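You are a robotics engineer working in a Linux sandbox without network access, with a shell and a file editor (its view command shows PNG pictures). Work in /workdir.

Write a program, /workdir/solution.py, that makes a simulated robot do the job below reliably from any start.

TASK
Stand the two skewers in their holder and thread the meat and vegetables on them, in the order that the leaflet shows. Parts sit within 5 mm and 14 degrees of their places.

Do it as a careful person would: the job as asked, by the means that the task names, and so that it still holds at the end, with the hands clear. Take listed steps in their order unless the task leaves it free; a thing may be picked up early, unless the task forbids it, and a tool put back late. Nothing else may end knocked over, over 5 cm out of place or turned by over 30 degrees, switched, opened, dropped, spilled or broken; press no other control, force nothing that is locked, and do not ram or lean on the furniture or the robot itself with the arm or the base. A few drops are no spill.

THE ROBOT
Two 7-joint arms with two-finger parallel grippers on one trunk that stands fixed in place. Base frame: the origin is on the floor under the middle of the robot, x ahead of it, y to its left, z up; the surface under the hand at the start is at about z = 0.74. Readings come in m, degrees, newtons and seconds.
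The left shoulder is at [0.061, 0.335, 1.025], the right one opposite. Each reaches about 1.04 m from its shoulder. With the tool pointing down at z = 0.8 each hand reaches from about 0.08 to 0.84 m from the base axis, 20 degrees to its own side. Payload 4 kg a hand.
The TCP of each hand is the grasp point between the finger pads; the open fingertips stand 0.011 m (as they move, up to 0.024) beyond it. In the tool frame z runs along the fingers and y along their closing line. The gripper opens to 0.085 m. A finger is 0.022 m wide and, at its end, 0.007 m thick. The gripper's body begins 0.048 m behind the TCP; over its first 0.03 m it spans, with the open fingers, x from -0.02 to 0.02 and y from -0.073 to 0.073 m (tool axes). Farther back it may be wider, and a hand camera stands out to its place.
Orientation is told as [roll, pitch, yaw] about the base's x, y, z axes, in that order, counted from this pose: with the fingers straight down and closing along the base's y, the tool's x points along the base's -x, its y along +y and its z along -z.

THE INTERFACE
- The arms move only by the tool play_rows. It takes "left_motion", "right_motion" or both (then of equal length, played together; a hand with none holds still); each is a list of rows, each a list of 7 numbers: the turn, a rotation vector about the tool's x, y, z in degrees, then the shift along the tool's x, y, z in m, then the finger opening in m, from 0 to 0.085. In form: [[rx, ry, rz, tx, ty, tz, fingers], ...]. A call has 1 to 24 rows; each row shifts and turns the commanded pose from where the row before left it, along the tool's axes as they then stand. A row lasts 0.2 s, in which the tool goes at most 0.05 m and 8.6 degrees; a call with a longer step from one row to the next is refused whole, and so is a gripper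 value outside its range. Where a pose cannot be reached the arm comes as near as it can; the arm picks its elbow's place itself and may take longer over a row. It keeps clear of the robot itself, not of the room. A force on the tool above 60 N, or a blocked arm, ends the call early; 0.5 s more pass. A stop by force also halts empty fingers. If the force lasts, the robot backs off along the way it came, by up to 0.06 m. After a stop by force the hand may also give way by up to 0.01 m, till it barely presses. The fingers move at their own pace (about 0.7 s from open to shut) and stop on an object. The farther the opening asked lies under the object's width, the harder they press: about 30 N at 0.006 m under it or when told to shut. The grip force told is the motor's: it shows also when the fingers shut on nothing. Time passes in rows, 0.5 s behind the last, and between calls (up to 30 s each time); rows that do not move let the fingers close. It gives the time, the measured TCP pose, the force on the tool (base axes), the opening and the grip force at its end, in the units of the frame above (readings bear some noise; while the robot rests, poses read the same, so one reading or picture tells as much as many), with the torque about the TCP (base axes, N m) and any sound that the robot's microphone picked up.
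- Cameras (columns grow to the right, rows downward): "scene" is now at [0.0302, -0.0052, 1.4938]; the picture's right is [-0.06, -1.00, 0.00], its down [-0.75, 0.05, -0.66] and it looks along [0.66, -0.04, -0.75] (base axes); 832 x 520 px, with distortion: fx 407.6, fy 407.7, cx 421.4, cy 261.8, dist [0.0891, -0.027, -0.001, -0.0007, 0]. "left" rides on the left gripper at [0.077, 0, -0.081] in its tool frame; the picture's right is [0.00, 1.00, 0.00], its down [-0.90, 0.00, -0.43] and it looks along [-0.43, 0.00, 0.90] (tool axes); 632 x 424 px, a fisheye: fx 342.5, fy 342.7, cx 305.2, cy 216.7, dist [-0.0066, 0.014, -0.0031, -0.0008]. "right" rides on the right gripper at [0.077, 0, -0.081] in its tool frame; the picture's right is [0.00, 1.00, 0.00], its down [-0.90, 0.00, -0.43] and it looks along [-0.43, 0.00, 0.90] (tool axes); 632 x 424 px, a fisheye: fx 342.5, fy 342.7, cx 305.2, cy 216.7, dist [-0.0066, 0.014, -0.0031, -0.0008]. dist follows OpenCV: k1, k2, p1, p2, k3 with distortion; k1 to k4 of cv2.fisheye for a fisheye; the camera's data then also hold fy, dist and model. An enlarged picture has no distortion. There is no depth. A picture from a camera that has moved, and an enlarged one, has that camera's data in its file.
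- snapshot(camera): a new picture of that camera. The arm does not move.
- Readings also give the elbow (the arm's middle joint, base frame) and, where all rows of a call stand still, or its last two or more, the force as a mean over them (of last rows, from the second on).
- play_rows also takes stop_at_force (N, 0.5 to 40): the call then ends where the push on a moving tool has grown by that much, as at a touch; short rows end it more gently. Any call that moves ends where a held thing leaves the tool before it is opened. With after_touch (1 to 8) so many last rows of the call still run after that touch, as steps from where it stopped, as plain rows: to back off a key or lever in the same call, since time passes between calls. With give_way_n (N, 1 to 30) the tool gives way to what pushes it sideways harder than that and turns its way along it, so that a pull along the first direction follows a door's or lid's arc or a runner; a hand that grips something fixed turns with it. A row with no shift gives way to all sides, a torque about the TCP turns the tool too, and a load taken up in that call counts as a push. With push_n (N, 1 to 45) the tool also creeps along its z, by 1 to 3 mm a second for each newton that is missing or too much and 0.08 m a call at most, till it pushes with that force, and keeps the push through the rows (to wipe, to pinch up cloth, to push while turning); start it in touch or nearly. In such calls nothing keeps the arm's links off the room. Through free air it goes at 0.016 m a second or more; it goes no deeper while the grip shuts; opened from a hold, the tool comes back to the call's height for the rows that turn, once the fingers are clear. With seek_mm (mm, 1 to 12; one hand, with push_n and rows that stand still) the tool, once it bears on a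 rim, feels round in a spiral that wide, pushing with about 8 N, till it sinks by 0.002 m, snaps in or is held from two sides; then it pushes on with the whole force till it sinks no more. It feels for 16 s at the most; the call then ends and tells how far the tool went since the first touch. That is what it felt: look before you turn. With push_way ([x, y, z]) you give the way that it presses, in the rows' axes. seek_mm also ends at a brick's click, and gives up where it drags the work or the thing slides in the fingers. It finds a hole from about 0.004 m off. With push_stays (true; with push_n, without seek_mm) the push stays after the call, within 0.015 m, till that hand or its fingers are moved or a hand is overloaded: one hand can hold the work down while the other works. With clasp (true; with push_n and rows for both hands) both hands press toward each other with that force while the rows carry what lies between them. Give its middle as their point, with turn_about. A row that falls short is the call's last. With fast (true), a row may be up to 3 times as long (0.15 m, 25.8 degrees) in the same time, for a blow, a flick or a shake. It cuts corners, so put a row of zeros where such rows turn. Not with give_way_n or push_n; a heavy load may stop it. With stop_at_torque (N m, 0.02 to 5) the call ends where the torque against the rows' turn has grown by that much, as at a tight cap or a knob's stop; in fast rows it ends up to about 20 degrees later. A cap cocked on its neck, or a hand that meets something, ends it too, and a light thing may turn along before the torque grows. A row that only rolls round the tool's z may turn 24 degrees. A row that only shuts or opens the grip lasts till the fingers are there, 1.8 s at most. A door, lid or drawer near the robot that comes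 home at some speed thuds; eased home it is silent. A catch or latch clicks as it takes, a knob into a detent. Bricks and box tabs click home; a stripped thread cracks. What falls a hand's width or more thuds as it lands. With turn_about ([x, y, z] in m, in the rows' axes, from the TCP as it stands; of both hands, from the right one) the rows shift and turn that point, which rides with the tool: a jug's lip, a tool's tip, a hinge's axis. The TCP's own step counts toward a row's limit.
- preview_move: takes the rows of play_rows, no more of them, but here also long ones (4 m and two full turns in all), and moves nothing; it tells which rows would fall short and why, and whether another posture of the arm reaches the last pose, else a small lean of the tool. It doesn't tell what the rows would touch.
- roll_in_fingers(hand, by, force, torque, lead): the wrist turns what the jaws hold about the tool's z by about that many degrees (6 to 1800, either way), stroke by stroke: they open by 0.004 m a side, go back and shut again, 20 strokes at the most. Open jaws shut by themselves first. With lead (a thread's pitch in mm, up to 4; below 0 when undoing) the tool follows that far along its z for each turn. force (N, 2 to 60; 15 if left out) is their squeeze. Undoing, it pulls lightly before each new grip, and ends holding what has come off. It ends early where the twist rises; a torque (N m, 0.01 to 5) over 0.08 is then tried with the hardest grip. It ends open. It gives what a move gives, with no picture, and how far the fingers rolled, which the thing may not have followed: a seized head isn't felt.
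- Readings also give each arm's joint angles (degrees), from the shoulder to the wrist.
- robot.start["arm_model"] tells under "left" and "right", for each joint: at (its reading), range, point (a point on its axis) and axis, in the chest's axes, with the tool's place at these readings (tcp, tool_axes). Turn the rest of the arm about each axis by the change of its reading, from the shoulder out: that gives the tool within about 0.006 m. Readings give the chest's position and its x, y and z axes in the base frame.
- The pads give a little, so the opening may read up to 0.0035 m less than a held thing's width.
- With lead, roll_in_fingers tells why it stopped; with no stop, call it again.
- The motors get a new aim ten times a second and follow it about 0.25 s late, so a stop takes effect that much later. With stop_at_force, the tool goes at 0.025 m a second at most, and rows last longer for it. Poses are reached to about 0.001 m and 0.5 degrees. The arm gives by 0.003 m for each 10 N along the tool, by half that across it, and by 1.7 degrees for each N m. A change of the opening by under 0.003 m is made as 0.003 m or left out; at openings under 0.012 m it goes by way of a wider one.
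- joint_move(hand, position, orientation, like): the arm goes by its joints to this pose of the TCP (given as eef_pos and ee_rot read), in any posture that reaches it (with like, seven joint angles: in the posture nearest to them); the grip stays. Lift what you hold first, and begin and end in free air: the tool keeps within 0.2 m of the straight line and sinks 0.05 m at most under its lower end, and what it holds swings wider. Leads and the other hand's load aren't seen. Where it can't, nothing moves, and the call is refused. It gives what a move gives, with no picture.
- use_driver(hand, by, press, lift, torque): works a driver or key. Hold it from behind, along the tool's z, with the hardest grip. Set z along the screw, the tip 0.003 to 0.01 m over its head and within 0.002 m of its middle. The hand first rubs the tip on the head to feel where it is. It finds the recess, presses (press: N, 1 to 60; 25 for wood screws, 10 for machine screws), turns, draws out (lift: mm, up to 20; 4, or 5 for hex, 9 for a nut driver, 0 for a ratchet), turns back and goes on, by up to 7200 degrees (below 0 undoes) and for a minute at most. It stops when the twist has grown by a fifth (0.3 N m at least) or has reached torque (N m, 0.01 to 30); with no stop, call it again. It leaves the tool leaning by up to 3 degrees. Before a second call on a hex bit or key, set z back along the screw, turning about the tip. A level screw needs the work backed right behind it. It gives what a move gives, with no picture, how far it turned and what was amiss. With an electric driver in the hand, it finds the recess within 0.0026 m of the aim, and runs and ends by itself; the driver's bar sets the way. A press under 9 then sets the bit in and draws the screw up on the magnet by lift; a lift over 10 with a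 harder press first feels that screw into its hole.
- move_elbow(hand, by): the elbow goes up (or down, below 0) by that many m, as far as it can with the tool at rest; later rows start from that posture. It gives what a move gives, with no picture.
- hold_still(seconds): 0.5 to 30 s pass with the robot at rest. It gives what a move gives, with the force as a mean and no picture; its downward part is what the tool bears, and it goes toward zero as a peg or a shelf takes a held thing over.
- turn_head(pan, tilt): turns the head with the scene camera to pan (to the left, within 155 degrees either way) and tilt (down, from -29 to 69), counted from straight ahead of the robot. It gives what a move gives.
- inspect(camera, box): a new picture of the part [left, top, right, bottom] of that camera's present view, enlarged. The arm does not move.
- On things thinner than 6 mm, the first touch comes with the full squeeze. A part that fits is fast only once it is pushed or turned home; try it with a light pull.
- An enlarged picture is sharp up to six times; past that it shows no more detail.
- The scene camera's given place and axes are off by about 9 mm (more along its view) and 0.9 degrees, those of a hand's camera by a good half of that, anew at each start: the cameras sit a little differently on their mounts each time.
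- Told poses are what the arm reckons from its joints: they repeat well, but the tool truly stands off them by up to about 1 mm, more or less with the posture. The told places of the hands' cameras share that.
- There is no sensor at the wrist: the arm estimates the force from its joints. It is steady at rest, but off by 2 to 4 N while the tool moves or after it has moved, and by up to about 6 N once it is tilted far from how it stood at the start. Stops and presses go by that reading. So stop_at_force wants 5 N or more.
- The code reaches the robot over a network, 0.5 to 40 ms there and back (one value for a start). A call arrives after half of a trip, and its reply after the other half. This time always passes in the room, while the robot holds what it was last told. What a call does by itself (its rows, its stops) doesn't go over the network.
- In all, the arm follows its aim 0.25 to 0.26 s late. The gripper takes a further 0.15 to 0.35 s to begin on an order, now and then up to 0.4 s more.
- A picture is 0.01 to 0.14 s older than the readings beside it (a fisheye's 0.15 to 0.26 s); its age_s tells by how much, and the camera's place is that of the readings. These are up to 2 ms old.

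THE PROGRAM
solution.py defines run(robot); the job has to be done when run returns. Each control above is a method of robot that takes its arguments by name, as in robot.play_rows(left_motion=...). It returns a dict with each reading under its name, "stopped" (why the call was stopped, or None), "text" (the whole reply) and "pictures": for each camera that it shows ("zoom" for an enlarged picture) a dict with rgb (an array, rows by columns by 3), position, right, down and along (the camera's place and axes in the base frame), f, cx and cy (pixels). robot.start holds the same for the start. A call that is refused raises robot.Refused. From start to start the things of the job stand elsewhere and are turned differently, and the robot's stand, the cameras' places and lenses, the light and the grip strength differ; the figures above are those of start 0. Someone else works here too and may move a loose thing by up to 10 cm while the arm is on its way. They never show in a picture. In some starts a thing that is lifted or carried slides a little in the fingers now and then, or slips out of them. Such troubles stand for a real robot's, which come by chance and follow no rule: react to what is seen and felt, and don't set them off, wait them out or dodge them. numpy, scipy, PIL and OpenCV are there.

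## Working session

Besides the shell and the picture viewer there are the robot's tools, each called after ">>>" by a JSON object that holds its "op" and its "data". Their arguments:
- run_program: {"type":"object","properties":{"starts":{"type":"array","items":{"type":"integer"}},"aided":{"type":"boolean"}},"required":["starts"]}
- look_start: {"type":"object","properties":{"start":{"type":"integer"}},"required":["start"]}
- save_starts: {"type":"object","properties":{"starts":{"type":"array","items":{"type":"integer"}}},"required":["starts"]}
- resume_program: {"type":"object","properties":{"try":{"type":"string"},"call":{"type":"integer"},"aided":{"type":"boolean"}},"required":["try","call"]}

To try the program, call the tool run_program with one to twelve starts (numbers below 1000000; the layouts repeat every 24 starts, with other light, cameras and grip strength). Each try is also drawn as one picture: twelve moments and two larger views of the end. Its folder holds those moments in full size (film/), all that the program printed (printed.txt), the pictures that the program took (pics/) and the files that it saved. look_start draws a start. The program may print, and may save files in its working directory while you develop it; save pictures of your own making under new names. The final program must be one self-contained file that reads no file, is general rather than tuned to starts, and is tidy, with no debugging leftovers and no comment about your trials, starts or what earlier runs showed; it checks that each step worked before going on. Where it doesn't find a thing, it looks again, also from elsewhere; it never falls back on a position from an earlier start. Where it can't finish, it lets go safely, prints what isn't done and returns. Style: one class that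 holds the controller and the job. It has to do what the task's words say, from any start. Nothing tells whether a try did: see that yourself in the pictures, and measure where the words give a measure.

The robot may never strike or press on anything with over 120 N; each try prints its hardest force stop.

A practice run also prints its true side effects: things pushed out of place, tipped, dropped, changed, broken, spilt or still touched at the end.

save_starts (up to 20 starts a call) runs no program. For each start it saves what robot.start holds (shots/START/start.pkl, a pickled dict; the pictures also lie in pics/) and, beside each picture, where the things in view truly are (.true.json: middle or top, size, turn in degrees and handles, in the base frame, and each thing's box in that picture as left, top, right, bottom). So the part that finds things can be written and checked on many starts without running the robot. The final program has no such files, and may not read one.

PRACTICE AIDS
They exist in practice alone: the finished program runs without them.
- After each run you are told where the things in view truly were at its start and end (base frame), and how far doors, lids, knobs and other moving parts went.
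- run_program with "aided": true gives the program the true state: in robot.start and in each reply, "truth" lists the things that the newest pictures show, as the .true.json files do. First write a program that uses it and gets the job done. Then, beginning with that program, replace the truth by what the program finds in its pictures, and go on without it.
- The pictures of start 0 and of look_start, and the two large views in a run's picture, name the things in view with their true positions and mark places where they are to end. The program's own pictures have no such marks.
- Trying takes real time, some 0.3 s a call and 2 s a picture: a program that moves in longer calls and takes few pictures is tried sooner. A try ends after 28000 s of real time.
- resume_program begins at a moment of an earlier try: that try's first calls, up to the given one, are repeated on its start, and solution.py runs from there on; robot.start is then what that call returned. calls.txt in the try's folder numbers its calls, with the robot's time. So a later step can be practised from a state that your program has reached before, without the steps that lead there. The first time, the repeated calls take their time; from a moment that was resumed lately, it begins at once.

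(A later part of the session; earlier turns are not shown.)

```bash
cd /workdir; sed -n 800,1230p src/core.py
```

```text
    def chart(self, views):
        """Draws the heights of what stays in its place: boards, rest, holder and leaflet."""
        low, high = self.plan_view(views, TABLE), self.plan_view(views, BOARD)
        bare = opened(coloured(low, 'table'), 6)
        front = MAP[np.argmax(bare.sum(1) > .6 * bare.sum(1).max()), 0, 0]
        table = footprint(places(np.vstack(blobs(bare)[:4]))) & (MAP[..., 0] > front + .015)
        plate = self.holder_area((-.04, -.11), (.04, .11))
        free = table & ~self.holder_area((-.05, -.12), (.075, .12))
        self.ground = np.full(MAP.shape[:2], TABLE, np.float32)
        for colour in ('plain', 'blue'):
            for outline in blobs(opened(coloured(low, colour) & coloured(high, colour) & free, 7)):
                if cv2.contourArea(outline) * CELL ** 2 > .02 and places(outline)[:, 0].max() < self.holder[0] + .2:
                    self.ground[filled(low.shape, cv2.boxPoints(cv2.minAreaRect(outline))) > 0] = BOARD
        for outline in blobs(opened(closed(coloured(low, 'rest', 'handle'), 4) & free, 8))[:1]:
            corners = places(cv2.boxPoints(cv2.minAreaRect(outline)))
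            long, short = sorted((corners[1] - corners[0], corners[2] - corners[1]), key=np.linalg.norm)[::-1]
            if np.linalg.norm(long) > .15:
                self.ground[footprint(corners)] = REST
                for end in (1, -1):
                    bar = [corners.mean(0) + unit(long) * end * a + short * b for a in (.057, .084) for b in (-.5, .5)]
                    self.ground[footprint(bar)] = BARS
        self.ground[plate] = PLATE
        for side in SIDE.values():
            self.ground[footprint(self.on_holder((0, side * SOCKET_OFFSET)), .0115)] = RIM
        behind = self.holder_area((.08, -.55), (.4, .55)) & (cv2.dilate(self.ground, disc(9)) == TABLE)
        for outline in blobs(opened(closed(opened(coloured(low, 'plain') & behind, 3), 14), 7))[:1]:
            points = places(outline)
            frames = [spin(UP, yaw)[:2, :2] for yaw in range(-20, 21)]
            frame = max(frames, key=lambda frame: np.percentile((points - points.mean(0)) @ frame[:, 0], 2))
            points, (depth, aside) = points @ frame, np.moveaxis(MAP @ frame, -1, 0)
            foot = np.percentile(points[:, 0], 2) - .004
            edge = points[points[:, 0] < foot + .06, 1]
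            right, left = min(edge.min(), edge.max() - LEAFLET_WIDTH), edge.max()
            leaflet = (depth > foot) & (aside > right - .005) & (aside < left + .005)
            self.ground[leaflet] = TABLE + np.minimum(.025 + LEAFLET_SLOPE * (depth[leaflet] - foot), .275)
            table &= ~leaflet
        self.pieces, self.skewers = [], []
        return table

    def find_pieces(self, views, table):
        """Adds the loose pieces that the views show to those already known."""
        z = TABLE + .02
        chart = self.plan_view(views, z)
        eye = views[0].place

        def seen_at(points):
            return np.array([at_height(eye, point - eye, z) for point in points])

        weight = table.astype(np.float32)
        for hand in self.standing:
            weight[footprint(seen_at(lifted(np.tile(self.sockets[hand], (2, 1)), 0) + np.outer(
                [RIM, self.stack_top(hand)], UP)), .026)] = 0
        for kind in FOOD:
            mask = coloured(chart, kind) * weight
            if kind in ('lamb', 'chicken'):
                y = SOCKET_OFFSET * (1 if kind == 'lamb' else -1)
                label = self.on_holder(list(product((-.037, -.015), (y - .031, y + .031))))
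                mask[footprint(seen_at(lifted(label, PLATE)))] *= .5
            while True:
                share = cv2.filter2D(mask, -1, disc(8) / np.float32(disc(8).sum()))
                if share.max() < .52:
                    break
                xy = MAP.reshape(-1, 2)[share.argmax()]
                for _ in range(3):
                    near = mask * footprint(xy, .024)
                    xy = (MAP * near[..., None]).sum((0, 1)) / near.sum()
                mask[footprint(xy, .02) | footprint(MAP.reshape(-1, 2)[share.argmax()], .012)] = 0
                base = min(lookup(self.ground, xy), BARS)
                centre = at_height(eye, lifted(xy, z) - eye, base + FOOD[kind][0][2])
                if all(np.linalg.norm((centre - piece.centre)[:2]) > .022 for piece in self.pieces):
                    self.pieces.append(SimpleNamespace(kind=kind, centre=centre, axes=None))

    def find_skewers(self, views, table):
        """Adds the lying skewers that the views show, by their handles."""
        z = TABLE + .018
        chart, by_label = self.plan_view(views, z), self.holder_area((-.06, -.12), (.02, 0))
        wood = (coloured(chart, 'handle') | coloured(chart, 'chicken') & ~by_label) & table
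        for piece in self.pieces:
            wood[footprint(piece.centre, .027)] = 0
        light = np.max([sample(view, view.rgb, lifted(MAP, z)).max(2) for view in views], 0)
        for outline in blobs(opened(closed(wood, 1), 2)):
            blob = filled(wood.shape, outline) > 0
            blob = opened((blob & (light > .6 * np.percentile(light[blob], 85))).astype(np.uint8), 2) > 0
            if not .0004 < blob.sum() * CELL ** 2 < .0018:
                continue
            middle = lifted(MAP[blob].mean(0), z)
            spread, directions = np.linalg.eigh(np.cov(MAP[blob].T))
            if spread[1] < 2.2 * spread[0] or any(np.linalg.norm(middle - s.middle) < .015 for s in self.skewers):
                continue
            view = max(views, key=lambda v: -np.abs(project(v, middle) / v.rgb.shape[1::-1] - .5).max())
            ways = [spin(UP, turn + flip) @ lifted(directions[:, 1], 0) for turn in range(-8, 9, 2) for flip in (0, 180)]
            strength = [stripe(view, middle + .045 * way, middle + .17 * way, (.004, .0055), .006)[0] for way in ways]
            if max(strength) > .08:
                self.skewers.append(SimpleNamespace(middle=middle, way=ways[np.argmax(strength)],
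                                                    strength=max(strength), eye=view.place))
        self.skewers = sorted(self.skewers, key=lambda skewer: -skewer.strength)[:2 - len(self.standing)]

    def survey(self, wanted):
        """Maps the table. If the wanted kind of thing isn't seen, the hands look from elsewhere."""
        def look(views):
            self.find_pieces(views, table)
            if len(self.standing) < 2:
                self.find_skewers(views, table)
            if wanted == 'skewer':
                return len(self.skewers) + len(self.standing) == 2
            return any(piece.kind == wanted for piece in self.pieces)

        scene = self.table_views()
        table = self.chart(scene)
        if look(scene):
            return
        for (x, y, tilt), hand in product(((-.02, .17, 50), (-.14, .12, 25), (-.08, .36, 30)), SIDE):
            goal = np.array([self.holder[0] + x, self.holder[1] + y * SIDE[hand], 1, 180 - 25 * SIDE[hand], 0, tilt])
            if self.route(hand, goal, self.body(hand)):
                self.go(hand, goal, OPEN)
                view = self.snapshot(hand)
                self.park(hand)
                if look([view]):
                    return
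        if wanted != 'skewer' or not self.skewers:
            raise RuntimeError('no loose %s is to be seen' % wanted)

    def stack_top(self, hand):
        return PLATE + GUARD + sum(2 * FOOD[kind][0][2] for kind in self.threaded[hand])

    def heights(self, without=None, piece_radius=.022):
        """The map with the loose things and the standing skewers on it, widened by a cell."""
        heights = self.ground.copy()

        def draw(points, radius, top):
            np.maximum(heights, top, out=heights, where=footprint(points, radius))

        for piece in self.pieces:
            if piece is not without:
                draw(piece.centre, piece_radius, piece.centre[2] + .02)
        for skewer in self.skewers:
            if skewer is not without:
                start = skewer.middle - skewer.way * HANDLE / 2
                for length, radius, above in ((GUARD, .012, .013), (LENGTH, .006, .005)):
                    end = start + skewer.way * length
                    draw([start, end], radius, max(start[2], end[2]) + above)
        for hand in self.occupied:
            draw(self.sockets[hand], .026, self.stack_top(hand) + .03 * (hand in self.unchecked) + .01)
            draw(self.sockets[hand], .017, TIP + .003)
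        return cv2.dilate(heights, disc(1))

    # ---- A close look --------------------------------------------------------------------------

    def viewpoints(self, hand, point, offsets):
        """Takes the hand's camera to those offsets from a point that it can reach, one by one."""
        yaw = self.easy_yaw(hand, point)
        for offset in offsets:
            ahead, aside, up = offset @ spin(UP, yaw - 180)
            aimed = (np.degrees(np.arctan2(aside, up)), np.degrees(np.arctan2(-ahead, np.hypot(aside, up))) + 9)
            level = (0, np.degrees(np.arctan2(-ahead, up)) + 22)
            for distance, lean in product((1, 1.35, 1.7), (aimed, level)):
                goal = np.r_[0, 0, 0, yaw, lean]
                goal[:3] = point + offset * distance - axes(goal) @ self.mounts[hand][0]
                line = np.linspace(point, point + offset * distance, 60)
                hidden = any(((np.linalg.norm(line[:, :2] - self.sockets[socket], axis=1) < .03)
                              & (line[:, 2] < self.stack_top(socket) + .02))[6:].any() for socket in self.standing)
                if not hidden and self.comfortable(hand, goal) and self.route(hand, goal, self.body(hand, OPEN)):
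                    self.go(hand, goal, OPEN)
                    yield
                    break

    def silhouette(self, view, colours, points, radius, darkest=0):
        """The outline of the largest patch of some colours within a radius of some points."""
        scale = view.focal[0] / ((np.mean(points, 0) - view.place) @ view.axes[:, 2])
        around = np.asarray(points)[:, None] + radius * np.array(
            [view.axes @ spin(UP, turn)[:, 0] for turn in range(0, 360, 15)])
        within = filled(view.rgb.shape[:2], project(view, around.reshape(-1, 3)))
        mask = coloured(self.classes(view), *colours) & within
        if mask.any():
            light = view.rgb.max(2)
            mask &= light > darkest * np.percentile(light[mask > 0], 85)
        found = blobs(closed(opened(mask, .0006 * scale), .001 * scale))
        if not found or cv2.contourArea(found[0]) < .00022 * scale ** 2:
            raise RuntimeError('the %s is not where it was' % colours[0])
        return SimpleNamespace(view=view, outline=found[0], within=within, scale=scale)

    def sight(self, view, kind, centre, radius):
        """A piece's silhouette, with the outline of its slot if that is to be seen."""
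        seen = self.silhouette(view, (kind, SHADED.get(kind, kind)), [centre], radius)
        mm = seen.scale / 1000
        light = cv2.GaussianBlur(view.rgb.max(2), (0, 0), .8)
        shade = light / (cv2.medianBlur(light, 2 * min(int(5 * mm), 120) + 1) + 1.)
        through = coloured(self.classes(view), 'table', 'plain', 'blue') & (shade < .95)
        dark = ((shade < .66) | through) & cv2.erode(filled(light.shape, seen.outline), disc(.7 * mm))
        seen.slot, best = None, .6
        for outline in blobs(opened(dark, .25 * mm)):
            area = cv2.contourArea(outline) / mm ** 2
            if 4 < area < 42 and max(cv2.minAreaRect(outline)[1]) < 10 * mm:
                hull = filled(light.shape, outline) > 0
                score = min(area, 15) * (area * mm ** 2 / hull.sum()) ** 3 * (.66 - np.percentile(shade[hull], 25))
                score /= 1 + (np.linalg.norm(outline.mean(0) - project(view, centre)) / (20 * mm)) ** 4
                if score > best:
                    seen.slot, best = outline, score
        return seen

    @staticmethod
    def fit_piece(kind, sights, centre, guesses, stiffness=0):
        """Fits a piece's middle and axes to its outlines, which may all fall a little short;
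        stiffness holds them near the guess."""
        sides = [(s.view.place, tangents(s.view, s.outline, 32, s.within)) for s in sights]
        slots = [(s.view.place, tangents(s.view, s.slot, 16)) for s in sights if s.slot is not None]
        normals = np.vstack([plane for _, plane in sides])

        def misses(change, guess):
            middle, turned, short = centre + change[:3] / 1000, guess @ spin(change[3:6], 3), change[6]
            errors = [(gaps(sides, middle) + extent(kind, normals @ turned) - short / 1000) / .0006,
                      change[:6] * stiffness, [short]]
            for place, planes in slots:
                mouth = middle + turned[:, 2] * FOOD[kind][0][2] * np.sign((place - middle) @ turned[:, 2])
                errors.append((planes @ (mouth - place) + np.abs(planes @ turned[:, :2]) @ SLOT) / .0002)
            return np.concatenate(errors)

        fits = [(least_squares(misses, np.zeros(7), args=(guess,), loss='cauchy', max_nfev=60), guess)
                for guess in guesses]
        fit, guess = min(fits, key=lambda pair: pair[0].cost)
        turned = guess @ spin(fit.x[3:6], 3)
        return centre + fit.x[:3] / 1000, turned * (1, -1, -1) if turned[2, 2] < 0 else turned

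    def examine(self, piece):
        """Looks at a piece from two sides or more, till its slot shows, and fits its pose."""
        hands = sorted(SIDE, key=lambda hand: -SIDE[hand] * (piece.centre[1] - self.holder[1]))
        sights = []
        for hand in hands:
            turned = spin(UP, self.easy_yaw(hand, piece.centre) - 180 + self.random.normal(0, 20) * bool(self.failures))
            offsets = [turned @ (x, y, .17) for x, y in ((-.03, .08), (-.03, -.08), (-.13, 0), (.09, 0), (-.1, .12),
                                                         (-.1, -.12), (.05, .11), (.05, -.11))]
            for _ in self.viewpoints(hand, piece.centre, offsets):
                sights.append(self.sight(self.zoom(hand, piece.centre, .04), piece.kind, piece.centre, .031))
                if len(sights) > 1 and any(seen.slot is not None for seen in sights):
                    return self.locate(piece, sights)
            self.park(hand)
        raise RuntimeError('the slot of the %s is not to be seen' % piece.kind)

    def locate(self, piece, sights):
        depth = FOOD[piece.kind][0][2]
        centre = sighted(sights)
        best = max((s for s in sights if s.slot is not None), key=lambda s: cv2.contourArea(s.slot))
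        line = ray(best.view, best.slot.mean(0))
        aside = best.view.place + line * ((centre - best.view.place) @ line) - centre
        hole = unit(aside - line * np.sqrt(max(depth ** 2 - aside @ aside, (depth / 5) ** 2)))
        tipped = Rotation.align_vectors([hole], [UP])[0].as_matrix()
        centre, turned = self.fit_piece(piece.kind, sights, centre, [tipped @ spin(UP, a) for a in (0, 45, 90, 135)])
        sights = [self.sight(s.view, piece.kind, centre, .023) for s in sights]
        centre, turned = self.fit_piece(piece.kind, sights, centre, [turned])
        if np.linalg.norm(centre - piece.centre) > .025:
            raise RuntimeError('the %s has moved' % piece.kind)
        self.set_pose(piece, centre, turned)

    def set_pose(self, piece, centre, turned):
        """Notes a piece's pose; one that lies flat is put exactly on its support."""
        depth = FOOD[piece.kind][0][2]
        levels = np.unique(self.ground[footprint(centre, .012)])
        level = levels[np.abs(levels + depth - centre[2]).argmin()]
        piece.flat = angle(turned[:, 2], UP) < 7 and abs(level + depth - centre[2]) < .0045
        if piece.flat:
            centre = lifted((centre + turned[:, 2] * depth)[:2], level + depth)
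            turned = spin(UP, bearing(turned[:, 0]))
        piece.centre, piece.axes = centre, turned

    # ---- Taking and putting down ---------------------------------------------------------------

    @staticmethod
    def approach(pose):
        """The steepest way up that is square to the fingers' closing line."""
        closing = axes(pose)[:, 1]
        return unit(UP - closing * closing[2])

    def hover(self, pose):
        return shifted(pose, self.approach(pose) * HOVER)

    def grasp(self, hand, piece, angles, heights, aside=0.):
        """The pose that has a piece between the pads and clears the map, or None if the arm can't
        have it. The hold is how far within the pads' edges the piece's middle then lies."""
        pose = np.r_[piece.centre, near_turn(angles[0], self.easy_yaw(hand, piece.centre)), angles[1:]]
        tool = axes(pose)
        width = 2 * extent(piece.kind, tool[:, 1] @ piece.axes)
        pose[:3] += tool[:, 0] * aside - tool[:, 2] * (fingertip(width) - .011)
        if not self.comfortable(hand, pose):
            return None
        body, way = gripper(width + .009, width), self.approach(pose)
        for _ in range(4):
            short = .002 - clearance(heights, pose, body)
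            if short < .0002:
                x, _, z = (piece.centre - pose[:3]) @ tool
                return SimpleNamespace(hand=hand, pose=pose, width=width, opening=width + .009,
                                       hold=min(fingertip(width) - z, PAD - abs(x)))
            pose[:3] += way * min(short, .02) / way[2]
        return None

    def dip(self, hand, pose, body, after=None, taken=None):
        """A route over a pose, down to it and up again, or None."""
        route = self.route(hand, self.hover(pose), body, [pose, self.hover(pose)], after, 4 + 2 * min(self.failures, 6))
        if route:
            route.taken = taken
        return route

    def threading_grasp(self, hand, piece, heights):
        grasps = [self.grasp(hand, piece, (bearing(piece.axes[:, 0]) + flip, 0, THREAD_TILT), heights)
                  for flip in (0, 180)]
        grasps = [grasp for grasp in grasps if grasp and grasp.hold > .0028
                  and -140 < (grasp.pose[3] - 180) * SIDE[hand] < 50]
        return min(grasps, key=lambda grasp: abs(grasp.pose[3] - 180 + 70 * SIDE[hand]), default=None)

    def can_thread(self, piece, grasp, after=None):
        """Whether the arm can take a piece by a grasp and lead it down its skewer."""
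        hand, body = grasp.hand, gripper(grasp.opening)
        route = self.dip(hand, grasp.pose, body, after, piece)
        top, seat = (self.threading_pose(hand, lifted(self.sockets[hand], z)) for z in (TIP + .05, PLATE + GUARD + .02))
        return route and self.route(hand, top, np.vstack([body, self.carried(piece, grasp.pose)]), [seat], route)

    def moving_grasps(self, hand, piece, heights):
        """Grasps by which to move a piece, the surest first, and last those after which it cannot be put
        down flat. A square piece that is taken askew turns flat against the pads."""
        square = piece.kind != 'tomato'
        grasps = []
        for askew in (0, 15, -15, 30, -30, 45):
            turned = piece.axes @ spin(UP, askew)
            for line, sign, tilt, aside in product(turned.T[:2 if askew else 3], (1, -1),
                                                   (-25, -12, 0, 15, 30, 45, 60, 68), (0, .005, -.005)):
                roll = np.degrees(np.arcsin(np.clip(sign * line[2], -1, 1)))
                angles = np.array([bearing(sign * line) - 90, roll, tilt])
                grasp = self.grasp(hand, piece, angles, heights, aside) if abs(roll) < 38 else None
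                if grasp and grasp.hold > -.001:
                    x, y, z = piece.axes[:, 2] @ axes(grasp.pose)
                    upright = (np.degrees(np.arctan2(x, -z)) + 68) % 180 - 68
                    lean = abs(upright - np.clip(upright, -20, 65))
                    righting = lean < 13 and abs(y) < .5
                    grasp.put_tilt = np.clip(upright if righting else tilt, -20, 65)
                    grasp.turned = turned if square and askew != 45 else piece.axes
                    grasp.cost = (abs(tilt - 15) / 40 + abs(roll) / 20 + (lean / 8 if righting else 6)
                                  + abs(aside) / .005 + abs(askew) / 10 * square
                                  + max(0, .006 - grasp.hold) / .0012 + self.random.random() * self.failures)
                    grasps.append(grasp)
        return sorted(grasps, key=lambda grasp: grasp.cost)

    def in_the_way(self):
        """The cells that are to be kept free of pieces: round the holder and the skewers' blades."""
        area = self.holder_area((-.08, -.15), (.3, .15))
        for skewer in self.skewers:
            area |= footprint(skewer.middle + skewer.way * (GRIP_AT - HANDLE / 2), .058)
        return area

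    def front(self, hand):
        """The place from which a hand best takes pieces for threading."""
        return self.on_holder((-.07, .22 * SIDE[hand]))

    def stagings(self, hand, piece, ready):
        """Free, level places and turns for a piece, from a hand's front outward. If they are to be
        ready, only those at which that hand has a grasp for threading."""
        heights = self.heights(piece)
        level = cv2.dilate(heights, disc(17)) == cv2.erode(heights, disc(17))
        level &= (heights <= BOARD) & (cv2.dilate(self.in_the_way().astype(np.uint8), disc(6)) == 0)
        spots = self.on_holder(lattice((-.17, -.4), (.07, .4), .02))
        spots = sorted(spots[lookup(level, spots)], key=lambda spot: np.linalg.norm(spot - self.front(hand)))
        for spot, turn in product(spots, (70, 45, 95, 20) if ready else (70, 10, 130)):
            centre = lifted(spot, lookup(heights, spot) + FOOD[piece.kind][0][2])
            turned = spin(UP, 180 - turn * SIDE[hand])
            about = [SimpleNamespace(kind=piece.kind, axes=turned, centre=centre + (x, y, 0))
                     for x, y in product((.01, -.01), repeat=2)]
            grasps = [self.threading_grasp(hand, nearby, heights) for nearby in about] if ready else [None]
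            if all(grasps) or not ready:
                yield SimpleNamespace(centre=centre, axes=turned, grasp=grasps[0])

    def put_poses(self, grasp, piece, staged, heights):
        """The poses at which a grasped piece stands just over a staging place."""
        tool = axes(grasp.pose)
        level = axes(np.r_[0, 0, 0, 0, 0, grasp.put_tilt])
        turned = level @ tool.T @ grasp.turned
        for flip in (0, 180):
            yaw = bearing(staged.axes[:, 0]) - bearing(turned[:, 0]) + flip
            pose = np.r_[staged.centre, near_turn(yaw, self.easy_yaw(grasp.hand, staged.centre)), 0, grasp.put_tilt]
            pose[:3] -= axes(pose) @ ((piece.centre - grasp.pose[:3]) @ tool)
            pose[2] += extent(piece.kind, turned[2]) - FOOD[piece.kind][0][2] + .0012
            if self.comfortable(grasp.hand, pose):
                short = .0015 - clearance(heights, pose, gripper(grasp.opening, grasp.width))
                if short < .005:
                    yield shifted(pose, UP * max(short, 0))

    def carried(self, piece, pose):
        return (piece.centre - pose[:3]) @ axes(pose) + lattice((-.016,) * 3, (.016,) * 3, .016)

    def plan_move(self, piece, taker, ready):
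        """A grasp and a pose at which to put a piece down near a hand's front, or None. If it is to be
        ready, that hand can thread it from there."""
        stagings = list(self.stagings(taker, piece, ready))
        stagings = stagings[self.random.integers(min(len(stagings) // 3, 5 * self.failures) + 1):]
        parked = SimpleNamespace(end=self.parking(taker), joints=self.parked[taker], taken=piece)
        verdicts = {}
        for radius in (.022, .012):
            heights = self.heights(piece, radius)
            grasps = [grasp for hand in SIDE for grasp in self.moving_grasps(hand, piece, heights)[:25]]
            for grasp in sorted(grasps, key=lambda grasp: grasp.cost + (grasp.hand != taker)):
                body = gripper(grasp.opening)
                route = self.dip(grasp.hand, grasp.pose, body, taken=piece)
                body = np.vstack([body, self.carried(piece, grasp.pose)])
                poses = ((index, pose) for index, staged in enumerate(stagings) if verdicts.get(index, True)
                         for pose in self.put_poses(grasp, piece, staged, heights))
                for index, pose in islice(poses, 0, (10 if ready else 60) * bool(route), 1 if ready else 4):
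                    if self.dip(grasp.hand, pose, body, route):
                        verdicts[index] = not ready or self.can_thread(piece, stagings[index].grasp, parked)
                        if verdicts[index]:
                            return grasp, pose
        return None

    def pinch(self, hand, piece):
        """Shuts the fingers on a piece gently, yet firmly enough that the jaws don't hunt."""
        closing = axes(self.pose(hand))[:, 1] @ piece.axes
        width = 2 * FOOD[piece.kind][0][np.abs(closing).argmax()]
        for more in (0, .003, .006):
            for _ in range(2):
                self.fingers(hand, width - SQUEEZE[piece.kind] - more)
                if self.now[hand + '_grip_force'] < PINCH:
                    break
            else:
                return
        raise RuntimeError('the %s hand found nothing to hold' % hand)

    def take(self, piece, grasp):
        """Goes over a piece, makes sure that it is still there, goes down and pinches it."""
        hand = grasp.hand
        self.park(OTHER[hand])
        self.go(hand, self.hover(grasp.pose), grasp.opening, [grasp.pose])
        seen = self.sight(self.zoom(hand, piece.centre, .035), piece.kind, piece.centre, .028)
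        centre, turned = self.fit_piece(piece.kind, [seen], piece.centre, [piece.axes], 1.2)
        line = unit(centre - seen.view.place)
```

```bash
cd /workdir; sed -n 1230,1740p src/core.py
```

```text
        line = unit(centre - seen.view.place)
        shift = centre - piece.centre
        shift -= line * shift[2] / line[2]
        if np.linalg.norm(shift) > .005 or abs(turned[:, 0] @ piece.axes[:, 0]) < .97:
            raise RuntimeError('the %s has moved' % piece.kind)
        piece.centre, grasp.pose = piece.centre + shift, shifted(grasp.pose, shift)
        if self.move(hand, [grasp.pose], touch=9) and self.pose(hand)[2] > grasp.pose[2] + .003:
            raise RuntimeError('the fingers met something on their way to the %s' % piece.kind)
        self.pinch(hand, piece)
        self.held[hand] = SimpleNamespace(home=self.pose(hand), opening=grasp.opening,
                                          points=self.carried(piece, grasp.pose))
        self.pieces = [other for other in self.pieces if other is not piece]

    def put(self, hand, pose):
        """Sets down what a hand holds and rises from it."""
        self.go(hand, self.hover(pose), then=[pose])
        for _ in range(2):
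            if not self.move(hand, [pose], touch=5.5) or self.pose(hand)[2] < pose[2] + .008:
                break
        self.fingers(hand, self.held.pop(hand).opening + .003)
        self.move(hand, [self.hover(self.pose(hand))])

    def relocate(self, piece, taker):
        """Lays a piece so that it can be threaded. Failing that, it gets the piece into the open, or
        else makes room round it or at the taker's front."""
        def distance(other, place):
            return np.linalg.norm(other.centre[:2] - place[:2])

        plan = ready = self.plan_move(piece, taker, True)
        if not ready:
            plan, front = self.plan_move(piece, taker, False), self.front(taker)
            others = [other for other in self.pieces if other is not piece]
            if not plan:
                others = [other for other in others if distance(other, piece.centre) < .09]
            elif (piece.flat and not lookup(self.in_the_way(), piece.centre)
                  and distance(piece, front) < np.linalg.norm(plan[1][:2] - front) + .1):
                others = sorted(others, key=lambda other: distance(other, front))[:3]
            else:
                others = []
            if others:
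                piece = others[self.random.integers(len(others))]
                self.examine(piece)
                plan = self.plan_move(piece, OTHER[taker], False)
        if not plan:
            raise RuntimeError('there is no way to move the %s' % piece.kind)
        grasp, pose = plan
        self.take(piece, grasp)
        self.move(grasp.hand, [self.hover(grasp.pose)], step=.025)
        self.put(grasp.hand, pose)
        self.laid[piece.kind] = pose[:2]
        self.failures += not ready

    # ---- Standing the skewers ------------------------------------------------------------------

    @staticmethod
    def fit_handle(sights, middle, way, freedom):
        """Fits a handle's middle and direction to its sides and its butt, changing both only along
        the rows of freedom."""
        def changed(change):
            shift, turn = change.reshape(2, -1) @ freedom
            return middle + shift / 1000, unit(way + turn / 25)

        def misses(change, sides, butts):
            centre, direction = changed(change)
            errors = [change * .02, [change.reshape(2, -1)[1] @ freedom @ way]]
            for (place, rays), (_, normals) in zip(sides, butts):
                across = np.cross(rays, direction)
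                errors.append((np.abs(across @ (centre - place)) / np.linalg.norm(across, axis=1) - HANDLE_RADIUS) / .0007)
                along = np.abs(normals @ direction).clip(0, 1)
                errors.append((normals @ (centre - place) + HANDLE / 2 * along + HANDLE_RADIUS * np.sqrt(1 - along ** 2)) / .0007)
            return np.concatenate(errors)

        change = np.zeros(2 * len(freedom))
        for loss in ('soft_l1', 'cauchy'):
            centre, direction = changed(change)
            sides, butts = [], []
            for seen in sights:
                line = np.diff(project(seen.view, [centre, centre + direction * .01]), axis=0)[0]
                along = seen.outline @ line
                along = (along - along.min()) / np.ptp(along)
                pixels = seen.outline[(along > .2) & (along < .75)]
                sides.append((seen.view.place, np.array([ray(seen.view, p) for p in pixels[::len(pixels) // 40 + 1]])))
                normals = tangents(seen.view, seen.outline, 48, seen.within)
                butts.append((seen.view.place, normals[normals @ direction < -.4]))
            change = least_squares(misses, change, args=(sides, butts), loss=loss).x
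        return changed(change)

    @staticmethod
    def skewer_hands(skewer):
        """The hands, first the one that reaches a skewer best, leaning toward its tip."""
        return sorted(SIDE, key=lambda hand: np.linalg.norm(skewer.middle + skewer.way * .2 - SHOULDER[hand]))

    def examine_skewer(self, skewer):
        """Looks at a lying skewer from two sides and fits its pose. Its handle may lie on a socket."""
        across = np.cross(UP, skewer.way)
        raised = at_height(skewer.eye, skewer.middle - skewer.eye, RIM + .012)
        on_rim = any(np.linalg.norm(raised[:2] - socket) < .05 for socket in self.sockets.values())
        ends = [middle + skewer.way * along for middle in [skewer.middle] + [raised] * on_rim
                for along in (-HANDLE / 2, HANDLE / 2)]
        offsets = [across * a + skewer.way * b for a, b in ((.07, 0), (-.07, 0), (0, .03), (.04, -.05), (-.04, .05))]
        offsets += [np.array([x, y, 0]) for x, y in ((-.11, .08), (-.11, -.08), (-.16, 0))]
        sights = []
        for hand in self.skewer_hands(skewer):
            for _ in self.viewpoints(hand, skewer.middle + skewer.way * .03, np.array(offsets) + UP * .18):
                view = self.zoom(hand, ends + [skewer.middle + skewer.way * .09], .03)
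                if all(angle(view.place - skewer.middle, seen.view.place - skewer.middle) > 14 for seen in sights):
                    sights.append(self.silhouette(view, ('handle', 'chicken'), ends, .026, .55))
                if len(sights) == 2:
                    return self.locate_skewer(skewer, sights)
            self.park(hand)
        raise RuntimeError('there is no way to look at the skewer')

    def locate_skewer(self, skewer, sights):
        """Fits the handle, then turns the skewer into the planes in which the views see its blade."""
        middle, way = self.fit_handle(sights, sighted(sights), skewer.way, np.eye(3))
        point, planes = middle + way * .07, []
        for view in (seen.view for seen in sights):
            ways = [spin(unit(middle - view.place), turn) @ way for turn in range(-12, 13)]
            strength, found = max((stripe(view, middle + way * .042, middle + way * .098, BLADE_WIDTHS, .002)
                                   for way in ways), key=lambda pair: pair[0])
            if strength > .2:
                planes.append((unit(np.cross(found - view.place, middle - view.place)), found))
        if not planes:
            raise RuntimeError('the blade is not where it was')
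        normals = np.array([normal for normal, _ in planes])
        misses = [normal @ (found - point) for normal, found in planes]
        point = point + np.linalg.solve(normals.T @ normals + .005 * np.eye(3), normals.T @ misses)
        skewer.middle, skewer.way = middle, unit(point - middle)

    def hanging(self, socket, yaw, point, way, height):
        """The pose at which a held skewer (point and way in the tool's frame) stands over a socket."""
        pose = np.r_[0, 0, 0, yaw, 0, np.degrees(np.arctan2(way[0], -way[2]))]
        pose[:3] = lifted(self.sockets[socket], height + GRIP_AT) - axes(pose) @ point
        return pose

    def inserting(self, hand, socket, point, way, by_edges=True):
        """The poses over a socket and in it at which the blade's wide side lies along the holder."""
        yaw = 180 + self.holder[2] - (0 if by_edges else 90 * SIDE[hand])
        return [self.hanging(socket, yaw, point, way, height) for height in (RIM + .02, PLATE)]

    def skewer_pose(self, hand, skewer, along, flip, tilt, depth):
        """The pose that has a lying skewer between the pads, at a distance from its butt and a depth
        behind the fingertips. The tilt counts from square to the skewer; unless the hand is flipped
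        by 180 degrees, its camera is on the tip's side."""
        spot = skewer.middle + skewer.way * (along - HANDLE / 2)
        rise = np.degrees(np.arcsin(skewer.way[2])) * (-1 if flip else 1)
        pose = np.r_[spot, near_turn(bearing(skewer.way) + 180 + flip, self.easy_yaw(hand, spot)), 0, tilt + rise]
        return shifted(pose, -axes(pose)[:, 2] * (fingertip(girth(along)) - depth))

    def skewer_grasp(self, hand, skewer, hold, heights):
        """A grasp of a lying skewer with the route down to it, or None. Its point and way tell how the
        blade then lies in the tool's frame."""
        pose, width = self.skewer_pose(hand, skewer, *hold), girth(hold[0])
        fingers = gripper(width + .018, width)
        if not self.comfortable(hand, pose) or clearance(heights, pose, fingers) < .0015:
            return None
        way = skewer.way @ axes(pose)
        point = (skewer.middle - pose[:3]) @ axes(pose) + way * (GRIP_AT - HANDLE / 2)
        line = point + np.outer(np.arange(-GRIP_AT, LENGTH - GRIP_AT, .012), way)
        points = (line[:, None] + .008 * np.vstack([np.eye(3), -np.eye(3)])).reshape(-1, 3)
        route = self.dip(hand, pose, gripper(width + .018), taken=skewer)
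        return route and SimpleNamespace(hand=hand, pose=pose, width=width, opening=width + .018, point=point, way=way,
                                         points=points, body=np.vstack([fingers, points]), route=route)

    def plan_standing(self, skewer, holds):
        """A grasp, with a socket and a pose at which the scene camera sees the hanging skewer, or None."""
        heights = self.heights(skewer)
        jobs = [(hand, socket) for hand in self.skewer_hands(skewer) for socket in (OTHER[hand], hand)
                if socket not in self.standing]
        for (hand, socket), (tilt, depth) in product(jobs, holds):
            free = lookup(heights, self.sockets[socket]) < RIM + .001
            grasp = free and self.skewer_grasp(hand, skewer, (GRIP_AT, 0, tilt, depth), heights)
            for aside in (-60, 60) if grasp else ():
                yaw = 180 + bearing(self.sockets[socket]) + aside
                grasp.socket, grasp.shown = socket, self.hanging(socket, yaw, grasp.point, grasp.way, RIM + .025)
                grasp.then = self.inserting(hand, socket, grasp.point, grasp.way)
                if self.route(hand, grasp.shown, grasp.body, grasp.then, grasp.route):
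                    return grasp
        return None

    def plan_laying(self, skewer):
        """A grasp, with a pose at which it lays a skewer where one was taken from before, or None."""
        heights = self.heights(skewer)
        berths = [berth for berth in self.berths if np.linalg.norm(berth.middle - skewer.middle) > .01]
        holds = product((.007, .004), (0, 15, -15, 30, -30, 45, -45, 60), (.03, .014, GRIP_AT, .12, .16), (0, 180))
        for (depth, tilt, along, flip), hand in product(holds, self.skewer_hands(skewer)):
            hold = along, flip, tilt, depth
            grasp = self.skewer_grasp(hand, skewer, hold, heights)
            for berth in berths if grasp else ():
                pose = self.skewer_pose(hand, berth, *hold)
                short = max(.002, .002 - clearance(heights, pose, gripper(grasp.opening, grasp.width)))
                grasp.laid = shifted(pose, UP * short)
                if (short < .016 and self.comfortable(hand, grasp.laid)
                        and self.dip(hand, grasp.laid, grasp.body, grasp.route)):
                    return grasp
        return None

    def take_skewer(self, skewer, grasp):
        """Goes over a skewer, makes sure that it is still there, goes down, grips it and lifts it."""
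        hand = grasp.hand
        self.park(OTHER[hand])
        self.go(hand, self.hover(grasp.pose), grasp.opening, [grasp.pose])
        if grasp.width == BLADE_WIDE and grasp.way[0] > 0:
            ahead = grasp.pose[:3] + axes(grasp.pose) @ (grasp.point + grasp.way * .03)
            strength, found = stripe(self.zoom(hand, ahead, .03), ahead - skewer.way * .014, ahead + skewer.way * .014,
                                     BLADE_WIDTHS, .005)
            if not self.failures and (strength < .4 or np.linalg.norm(found - ahead) > .004):
                raise RuntimeError('the skewer has moved')
        if self.move(hand, [grasp.pose], touch=9) and self.pose(hand)[2] > grasp.pose[2] + .002:
            raise RuntimeError('the fingers met something on their way to the skewer')
        self.fingers(hand, 0)
        if not -.0047 < self.now[hand + '_grip_width'] - grasp.width < .002:
            raise RuntimeError('the fingers did not shut on the skewer')
        self.held[hand] = SimpleNamespace(home=self.pose(hand), opening=grasp.opening, points=grasp.points)
        self.skewers = [other for other in self.skewers if other is not skewer]
        self.move(hand, [self.hover(grasp.pose)], step=.025)

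    def stand(self, skewer):
        """Stands a skewer in a socket; one that lies awkwardly is only laid back."""
        self.examine_skewer(skewer)
        standing = self.plan_standing(skewer, ((-20, .008), (-20, .005), (-10, .005)))
        laying = None if standing else self.plan_laying(skewer)
        grasp = standing or laying or self.plan_standing(skewer, ((-10, .004), (-3, .003)))
        if not grasp:
            raise RuntimeError('there is no way to take the skewer')
        self.take_skewer(skewer, grasp)
        if laying:
            self.put(grasp.hand, grasp.laid)
            self.failures += 1
        else:
            self.berths.append(skewer)
            self.set_in_socket(grasp)

    def set_in_socket(self, grasp):
        """Swings a held skewer upright and lowers its handle into a socket."""
        hand, socket = grasp.hand, grasp.socket
        self.go(hand, grasp.shown, then=grasp.then)
        point, way = self.skewer_in_hand(hand, grasp.point, grasp.way)
        by_edges = self.now[hand + '_grip_width'] > (BLADE_WIDE + BLADE_THIN) / 2
        over, seated = self.inserting(hand, socket, point, way, by_edges)
        self.go(hand, over, then=[seated])
        self.occupied.add(socket)
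        if not self.insert(hand, seated):
            self.occupied.remove(socket)
            raise RuntimeError('the handle does not go into the socket')
        del self.held[hand]
        self.back_off(hand, .03)

    def stands(self, socket):
        """Whether the scene camera sees a handle in a socket."""
        for hand in SIDE:
            self.park(hand)
        handle = lifted(self.sockets[socket], RIM + .008)
        view = self.zoom('scene', handle, .05)
        front = handle + unit((view.place - handle) * (1, 1, 0)) * HANDLE_RADIUS
        patch = front + lattice((0, -.003, -.003), (0, .003, .003), .001)
        return self.share(view, patch, 'handle', 'chicken', 'rest') > .6

    def square(self, hand):
        """Pinches a standing blade flat, so that it lies along the holder; tells whether that worked.
        A blade that is caught by its edges is turned and pinched anew."""
        pose = self.threading_pose(hand, lifted(self.sockets[hand], TIP - .07))
        turned = pose + (0, 0, 0, 75 * SIDE[hand], 0, 0)
        self.go(hand, shifted(pose, -unit(axes(pose)[:, 2] * (1, 1, 0)) * .07), .024, [pose, turned, pose])
        self.move(hand, [pose], touch=9)
        for _ in range(3):
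            self.fingers(hand, 0)
            width = self.now[hand + '_grip_width']
            if width < BLADE_THIN + .0007:
                break
            self.move(hand, [turned])
            self.fingers(hand, .024)
            self.move(hand, [pose])
        self.back_off(hand, .03)
        return abs(width - BLADE_THIN) < .0009

    def skewer_in_hand(self, hand, point, way):
        """Measures with the scene camera how a hanging skewer lies in the fingers."""
        pose = self.pose(hand)
        tool = axes(pose)
        middle = pose[:3] + tool @ (point - way * (GRIP_AT - HANDLE / 2))
        ends = [middle + tool @ way * along for along in (-HANDLE / 2, HANDLE / 2)]
        seen = self.silhouette(self.zoom('scene', ends, .035), ('handle', 'chicken', 'rest'), ends, .026)
        found, direction = self.fit_handle([seen], middle, tool @ way, tool.T[::2])
        if np.linalg.norm(found - middle) < .0022 and angle(direction, tool @ way) < 3:
            return point, way
        if np.linalg.norm(found - middle) > .018 or angle(direction, tool @ way) > 18:
            raise RuntimeError('the skewer has slid too far in the fingers')
        return (found + direction * (GRIP_AT - HANDLE / 2) - pose[:3]) @ tool, direction @ tool

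    def insert(self, hand, seated):
        """Lowers a handle to the socket's floor, trying round about if it meets the rim; tells
        whether it went in."""
        for x, y in ((0, 0), (.0025, 0), (-.0025, 0), (0, .0025), (0, -.0025)):
            over = shifted(seated, (x, y, RIM - PLATE + .008))
            self.move(hand, [over])
            self.settle(hand, over)
            touched = self.move(hand, [shifted(seated, (x, y, -.004))], touch=7)
            if self.pose(hand)[2] < seated[2] + .012 or not touched:
                return True
        return False

    def back_off(self, hand, opening):
        """Opens the fingers round a standing skewer and draws them away from it."""
        self.fingers(hand, opening)
        pose = self.pose(hand)
        self.move(hand, [shifted(pose, UP * .012 - unit(axes(pose)[:, 2] * (1, 1, 0)) * .07)], step=.025)

    # ---- Threading -----------------------------------------------------------------------------

    def threading_pose(self, hand, position):
        return np.r_[position, 180 + self.holder[2] - 90 * SIDE[hand], 0, THREAD_TILT]

    def find_blade(self, hand):
        """Measures the top of a standing blade with the hand turned as it is for threading."""
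        line = [lifted(self.sockets[hand], TIP - below) for below in (.04, .014)]
        origins, directions = [], []
        for aside in (0, -.05):
            x, y = self.on_holder((aside, (SOCKET_OFFSET + .062) * SIDE[hand]))
            self.go(hand, self.threading_pose(hand, (x, y, TIP - .035)), OPEN)
            view = self.zoom(hand, line, .016)
            sideways = abs(unit((line[0] - view.place)[:2]) @ spin(UP, self.holder[2])[:2, 0])
            width = BLADE_WIDE * sideways + BLADE_THIN * np.sqrt(1 - sideways ** 2)
            strength, point = stripe(view, *line, width + np.array([-.0004, 0, .0004]), .005)
            if strength < .15:
                raise RuntimeError('the %s blade is not to be seen' % hand)
            origins.append(view.place)
            directions.append(unit(point - view.place))
        self.blades[hand] = crossing(origins, directions)[:2]
        if np.linalg.norm(self.blades[hand] - self.sockets[hand]) > .006:
            del self.blades[hand]
            raise RuntimeError('the %s blade is not over its socket' % hand)

    def slot_in_hand(self, hand, kind, expected):
        """The middle of a held piece's slot, in the tool's frame, if it is as high as expected."""
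        pose = self.pose(hand)
        mouth = pose[:3] + axes(pose) @ expected
        centre = mouth - UP * FOOD[kind][0][2]
        seen = self.sight(self.zoom(hand, centre, .028), kind, centre, .028)
        if seen.slot is None:
            raise RuntimeError('the slot of the held %s is not to be seen' % kind)
        corners = [at_height(seen.view.place, ray(seen.view, pixel), mouth[2]) for pixel in cv2.convexHull(seen.slot)[:, 0]]
        middle = cv2.minAreaRect(np.float32(corners)[:, :2] * 1000)[0]
        return (lifted(np.array(middle) / 1000, mouth[2]) - pose[:3]) @ axes(pose)

    def thread(self, piece, grasp):
        """Takes a piece from the side, lowers it over the tip and leads it down to its seat."""
        hand, kind, thickness = grasp.hand, piece.kind, 2 * FOOD[piece.kind][0][2]
        self.take(piece, grasp)
        self.laid.pop(kind, None)
        pose = self.pose(hand)
        slot = self.slot_in_hand(hand, kind, (piece.centre + UP * thickness / 2 - pose[:3]) @ axes(pose))
        self.move(hand, [self.hover(pose)], step=.025)

        def with_bottom_at(z):
            goal = self.threading_pose(hand, lifted(self.blades[hand], z + thickness))
            return shifted(goal, -axes(goal) @ slot)

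        self.go(hand, with_bottom_at(TIP + .03), then=[with_bottom_at(self.stack_top(hand))])
        self.unchecked.add(hand)
        self.move(hand, [with_bottom_at(TIP + .004)])
        self.settle(hand, with_bottom_at(TIP + .004))
        seen = self.slot_in_hand(hand, kind, slot)
        if np.linalg.norm(seen - slot) > .0015:
            raise RuntimeError('the %s has slid in the fingers' % kind)
        for depth in (.005, .013):
            touched = self.move(hand, [with_bottom_at(TIP - depth)], touch=5.5, step=.003)
            slide = np.linalg.norm(self.slot_in_hand(hand, kind, seen) - seen)
            if slide > .0018 or (touched and self.pose(hand)[2] > with_bottom_at(TIP - depth)[2] + .002):
                self.move(hand, [with_bottom_at(TIP + .02)], step=.01)
                del self.blades[hand]
                raise RuntimeError('the tip missed the slot of the %s' % kind)
        seat = with_bottom_at(self.stack_top(hand) + .0015)
        try:
            for _ in range(3):
                if not self.move(hand, [seat], touch=7, step=.005) or self.pose(hand)[2] < seat[2] + .008:
                    break
        except RuntimeError as trouble:
            print(trouble)
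        self.held.pop(hand, None)
        self.back_off(hand, grasp.opening + .008)

    def seated(self, hand, kind):
        """Whether the hand's camera sees a piece of a kind on top of what is threaded."""
        top = lifted(self.sockets[hand], self.stack_top(hand) + 2 * FOOD[kind][0][2])
        if np.linalg.norm(self.pose(hand)[:3] - top) > .095 or self.failures:
            beside = self.on_holder((0, (SOCKET_OFFSET + .075) * SIDE[hand]))
            self.go(hand, self.threading_pose(hand, lifted(beside, top[2])), .06)
        patch = top + np.array([(x, y, 0) for x in (-.008, -.006, .006, .008) for y in (-.006, -.002, .002, .006)])
        return self.share(self.zoom(hand, top, .03), patch, kind) > .5

    # ---- The job -------------------------------------------------------------------------------

    def taker(self, piece):
        """The hand that is to thread a piece."""
        hands = [hand for hand in SIDE if piece.kind in RECIPE[hand]]
        return max(hands, key=lambda hand: SIDE[hand] * (piece.centre[1] - self.holder[1]))

    def advance_skewer(self):
        """Checks on a skewer that was stood or fell into a socket, or clears the way, or stands one."""
        for socket in SIDE:
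            expected = socket in self.occupied
            if socket not in self.standing and (expected or self.failures):
                self.occupied.add(socket)
                if self.stands(socket) and self.square(socket):
                    self.standing.add(socket)
                    return
                self.occupied.remove(socket)
                if expected:
                    raise RuntimeError('the skewer does not stand in its socket')
        self.survey('skewer')
        behind_skewers = self.holder_area((-.04, -.11), (.3, .11))
        area = self.in_the_way() if self.failures % 4 < 3 else behind_skewers
        blocking = [piece for piece in self.pieces if lookup(area, piece.centre)]
        if blocking and self.failures < 12:
            piece = sorted(blocking, key=lambda piece: piece.centre[0])[self.failures % len(blocking)]
            self.examine(piece)
            self.relocate(piece, self.taker(piece))
        else:
            skewers = sorted(self.skewers, key=lambda s: np.linalg.norm((s.middle + s.way * .08)[:2] - self.holder[:2]))
            self.stand(skewers[self.failures // 3 % len(skewers)])

    def advance_piece(self, hand, kind):
        """Checks on a piece just threaded, or threads one, or lays one so that it can be threaded."""
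        if hand in self.unchecked:
            seated = self.seated(hand, kind)
            self.unchecked.remove(hand)
            if not seated:
                raise RuntimeError('the %s is not on its seat' % kind)
            self.threaded[hand].append(kind)
            return
        self.survey(kind)
        if hand not in self.blades:
            self.find_blade(hand)
            self.park(hand)
        best = self.laid.get(kind, self.front(hand))
        pieces = sorted((p for p in self.pieces if p.kind == kind), key=lambda p: np.linalg.norm(p.centre[:2] - best))
        piece = pieces[self.failures // 3 % len(pieces)]
        self.examine(piece)
        grasp = self.threading_grasp(hand, piece, self.heights(piece)) if piece.flat else None
        if grasp and not self.can_thread(piece, grasp):
            self.park(hand)
            grasp = grasp if self.can_thread(piece, grasp) else None
        if grasp:
            self.thread(piece, grasp)
        else:
            self.failures += kind in self.laid and np.linalg.norm(piece.centre[:2] - self.laid[kind]) < .03
            self.relocate(piece, hand)

    def recover(self):
        """Puts back what a hand holds, or lets go and rises."""
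        for hand in SIDE:
            if hand in self.held:
                if self.pose(hand)[2] < TIP + .04:
                    self.move(hand, [shifted(self.pose(hand), UP * .025)])
                self.put(hand, shifted(self.held[hand].home, UP * .001))
                self.unchecked.discard(hand)
            pose = self.pose(hand)
            opening = max(self.opening[hand], min(OPEN, self.now[hand + '_grip_width'] + .008))
            if pose[2] < TIP + .04 and any(np.linalg.norm(pose[:2] - self.sockets[s]) < .025 for s in self.occupied):
                self.back_off(hand, max(opening, .05))
            elif pose[2] < TABLE + .06:
                self.fingers(hand, opening)
                self.move(hand, [self.hover(pose)])

    def persist(self, done, step, *arguments):
        """Repeats a step till something is done; tells whether it was."""
        self.failures, troubled = 0, False
        for _ in range(50):
            if done() or self.failures > 15:
                break
            try:
                if troubled:
                    self.recover()
                troubled = False
                step(*arguments)
            except (RuntimeError, self.robot.Refused) as trouble:
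                print(trouble)
                self.failures += 1
                troubled = True
        return done()

    def cook(self):
        """Does the job's steps in order; gives what isn't done, or None."""
        if not self.persist(lambda: bool(self.sockets), self.prepare):
            return 'the holder was not found, so nothing is done'
        for count in (1, 2):
            if not self.persist(lambda: len(self.standing) >= count, self.advance_skewer):
                return 'only %d of the skewers stand, and no food is threaded' % len(self.standing)
        for layer, hand in product(range(5), SIDE):
            if not self.persist(lambda: len(self.threaded[hand]) > layer, self.advance_piece, hand, RECIPE[hand][layer]):
                return 'not threaded: %s' % {h: RECIPE[h][len(self.threaded[h]):] for h in SIDE}
        return None

    def run(self):
        undone = self.cook()
        try:
            self.recover()
            for hand in SIDE:
                self.park(hand)
        except (RuntimeError, self.robot.Refused) as trouble:
            print(trouble)
        print('Not done: ' + undone if undone else 'Both skewers stand and are threaded.')


def run(robot):
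    Cook(robot).run()
```

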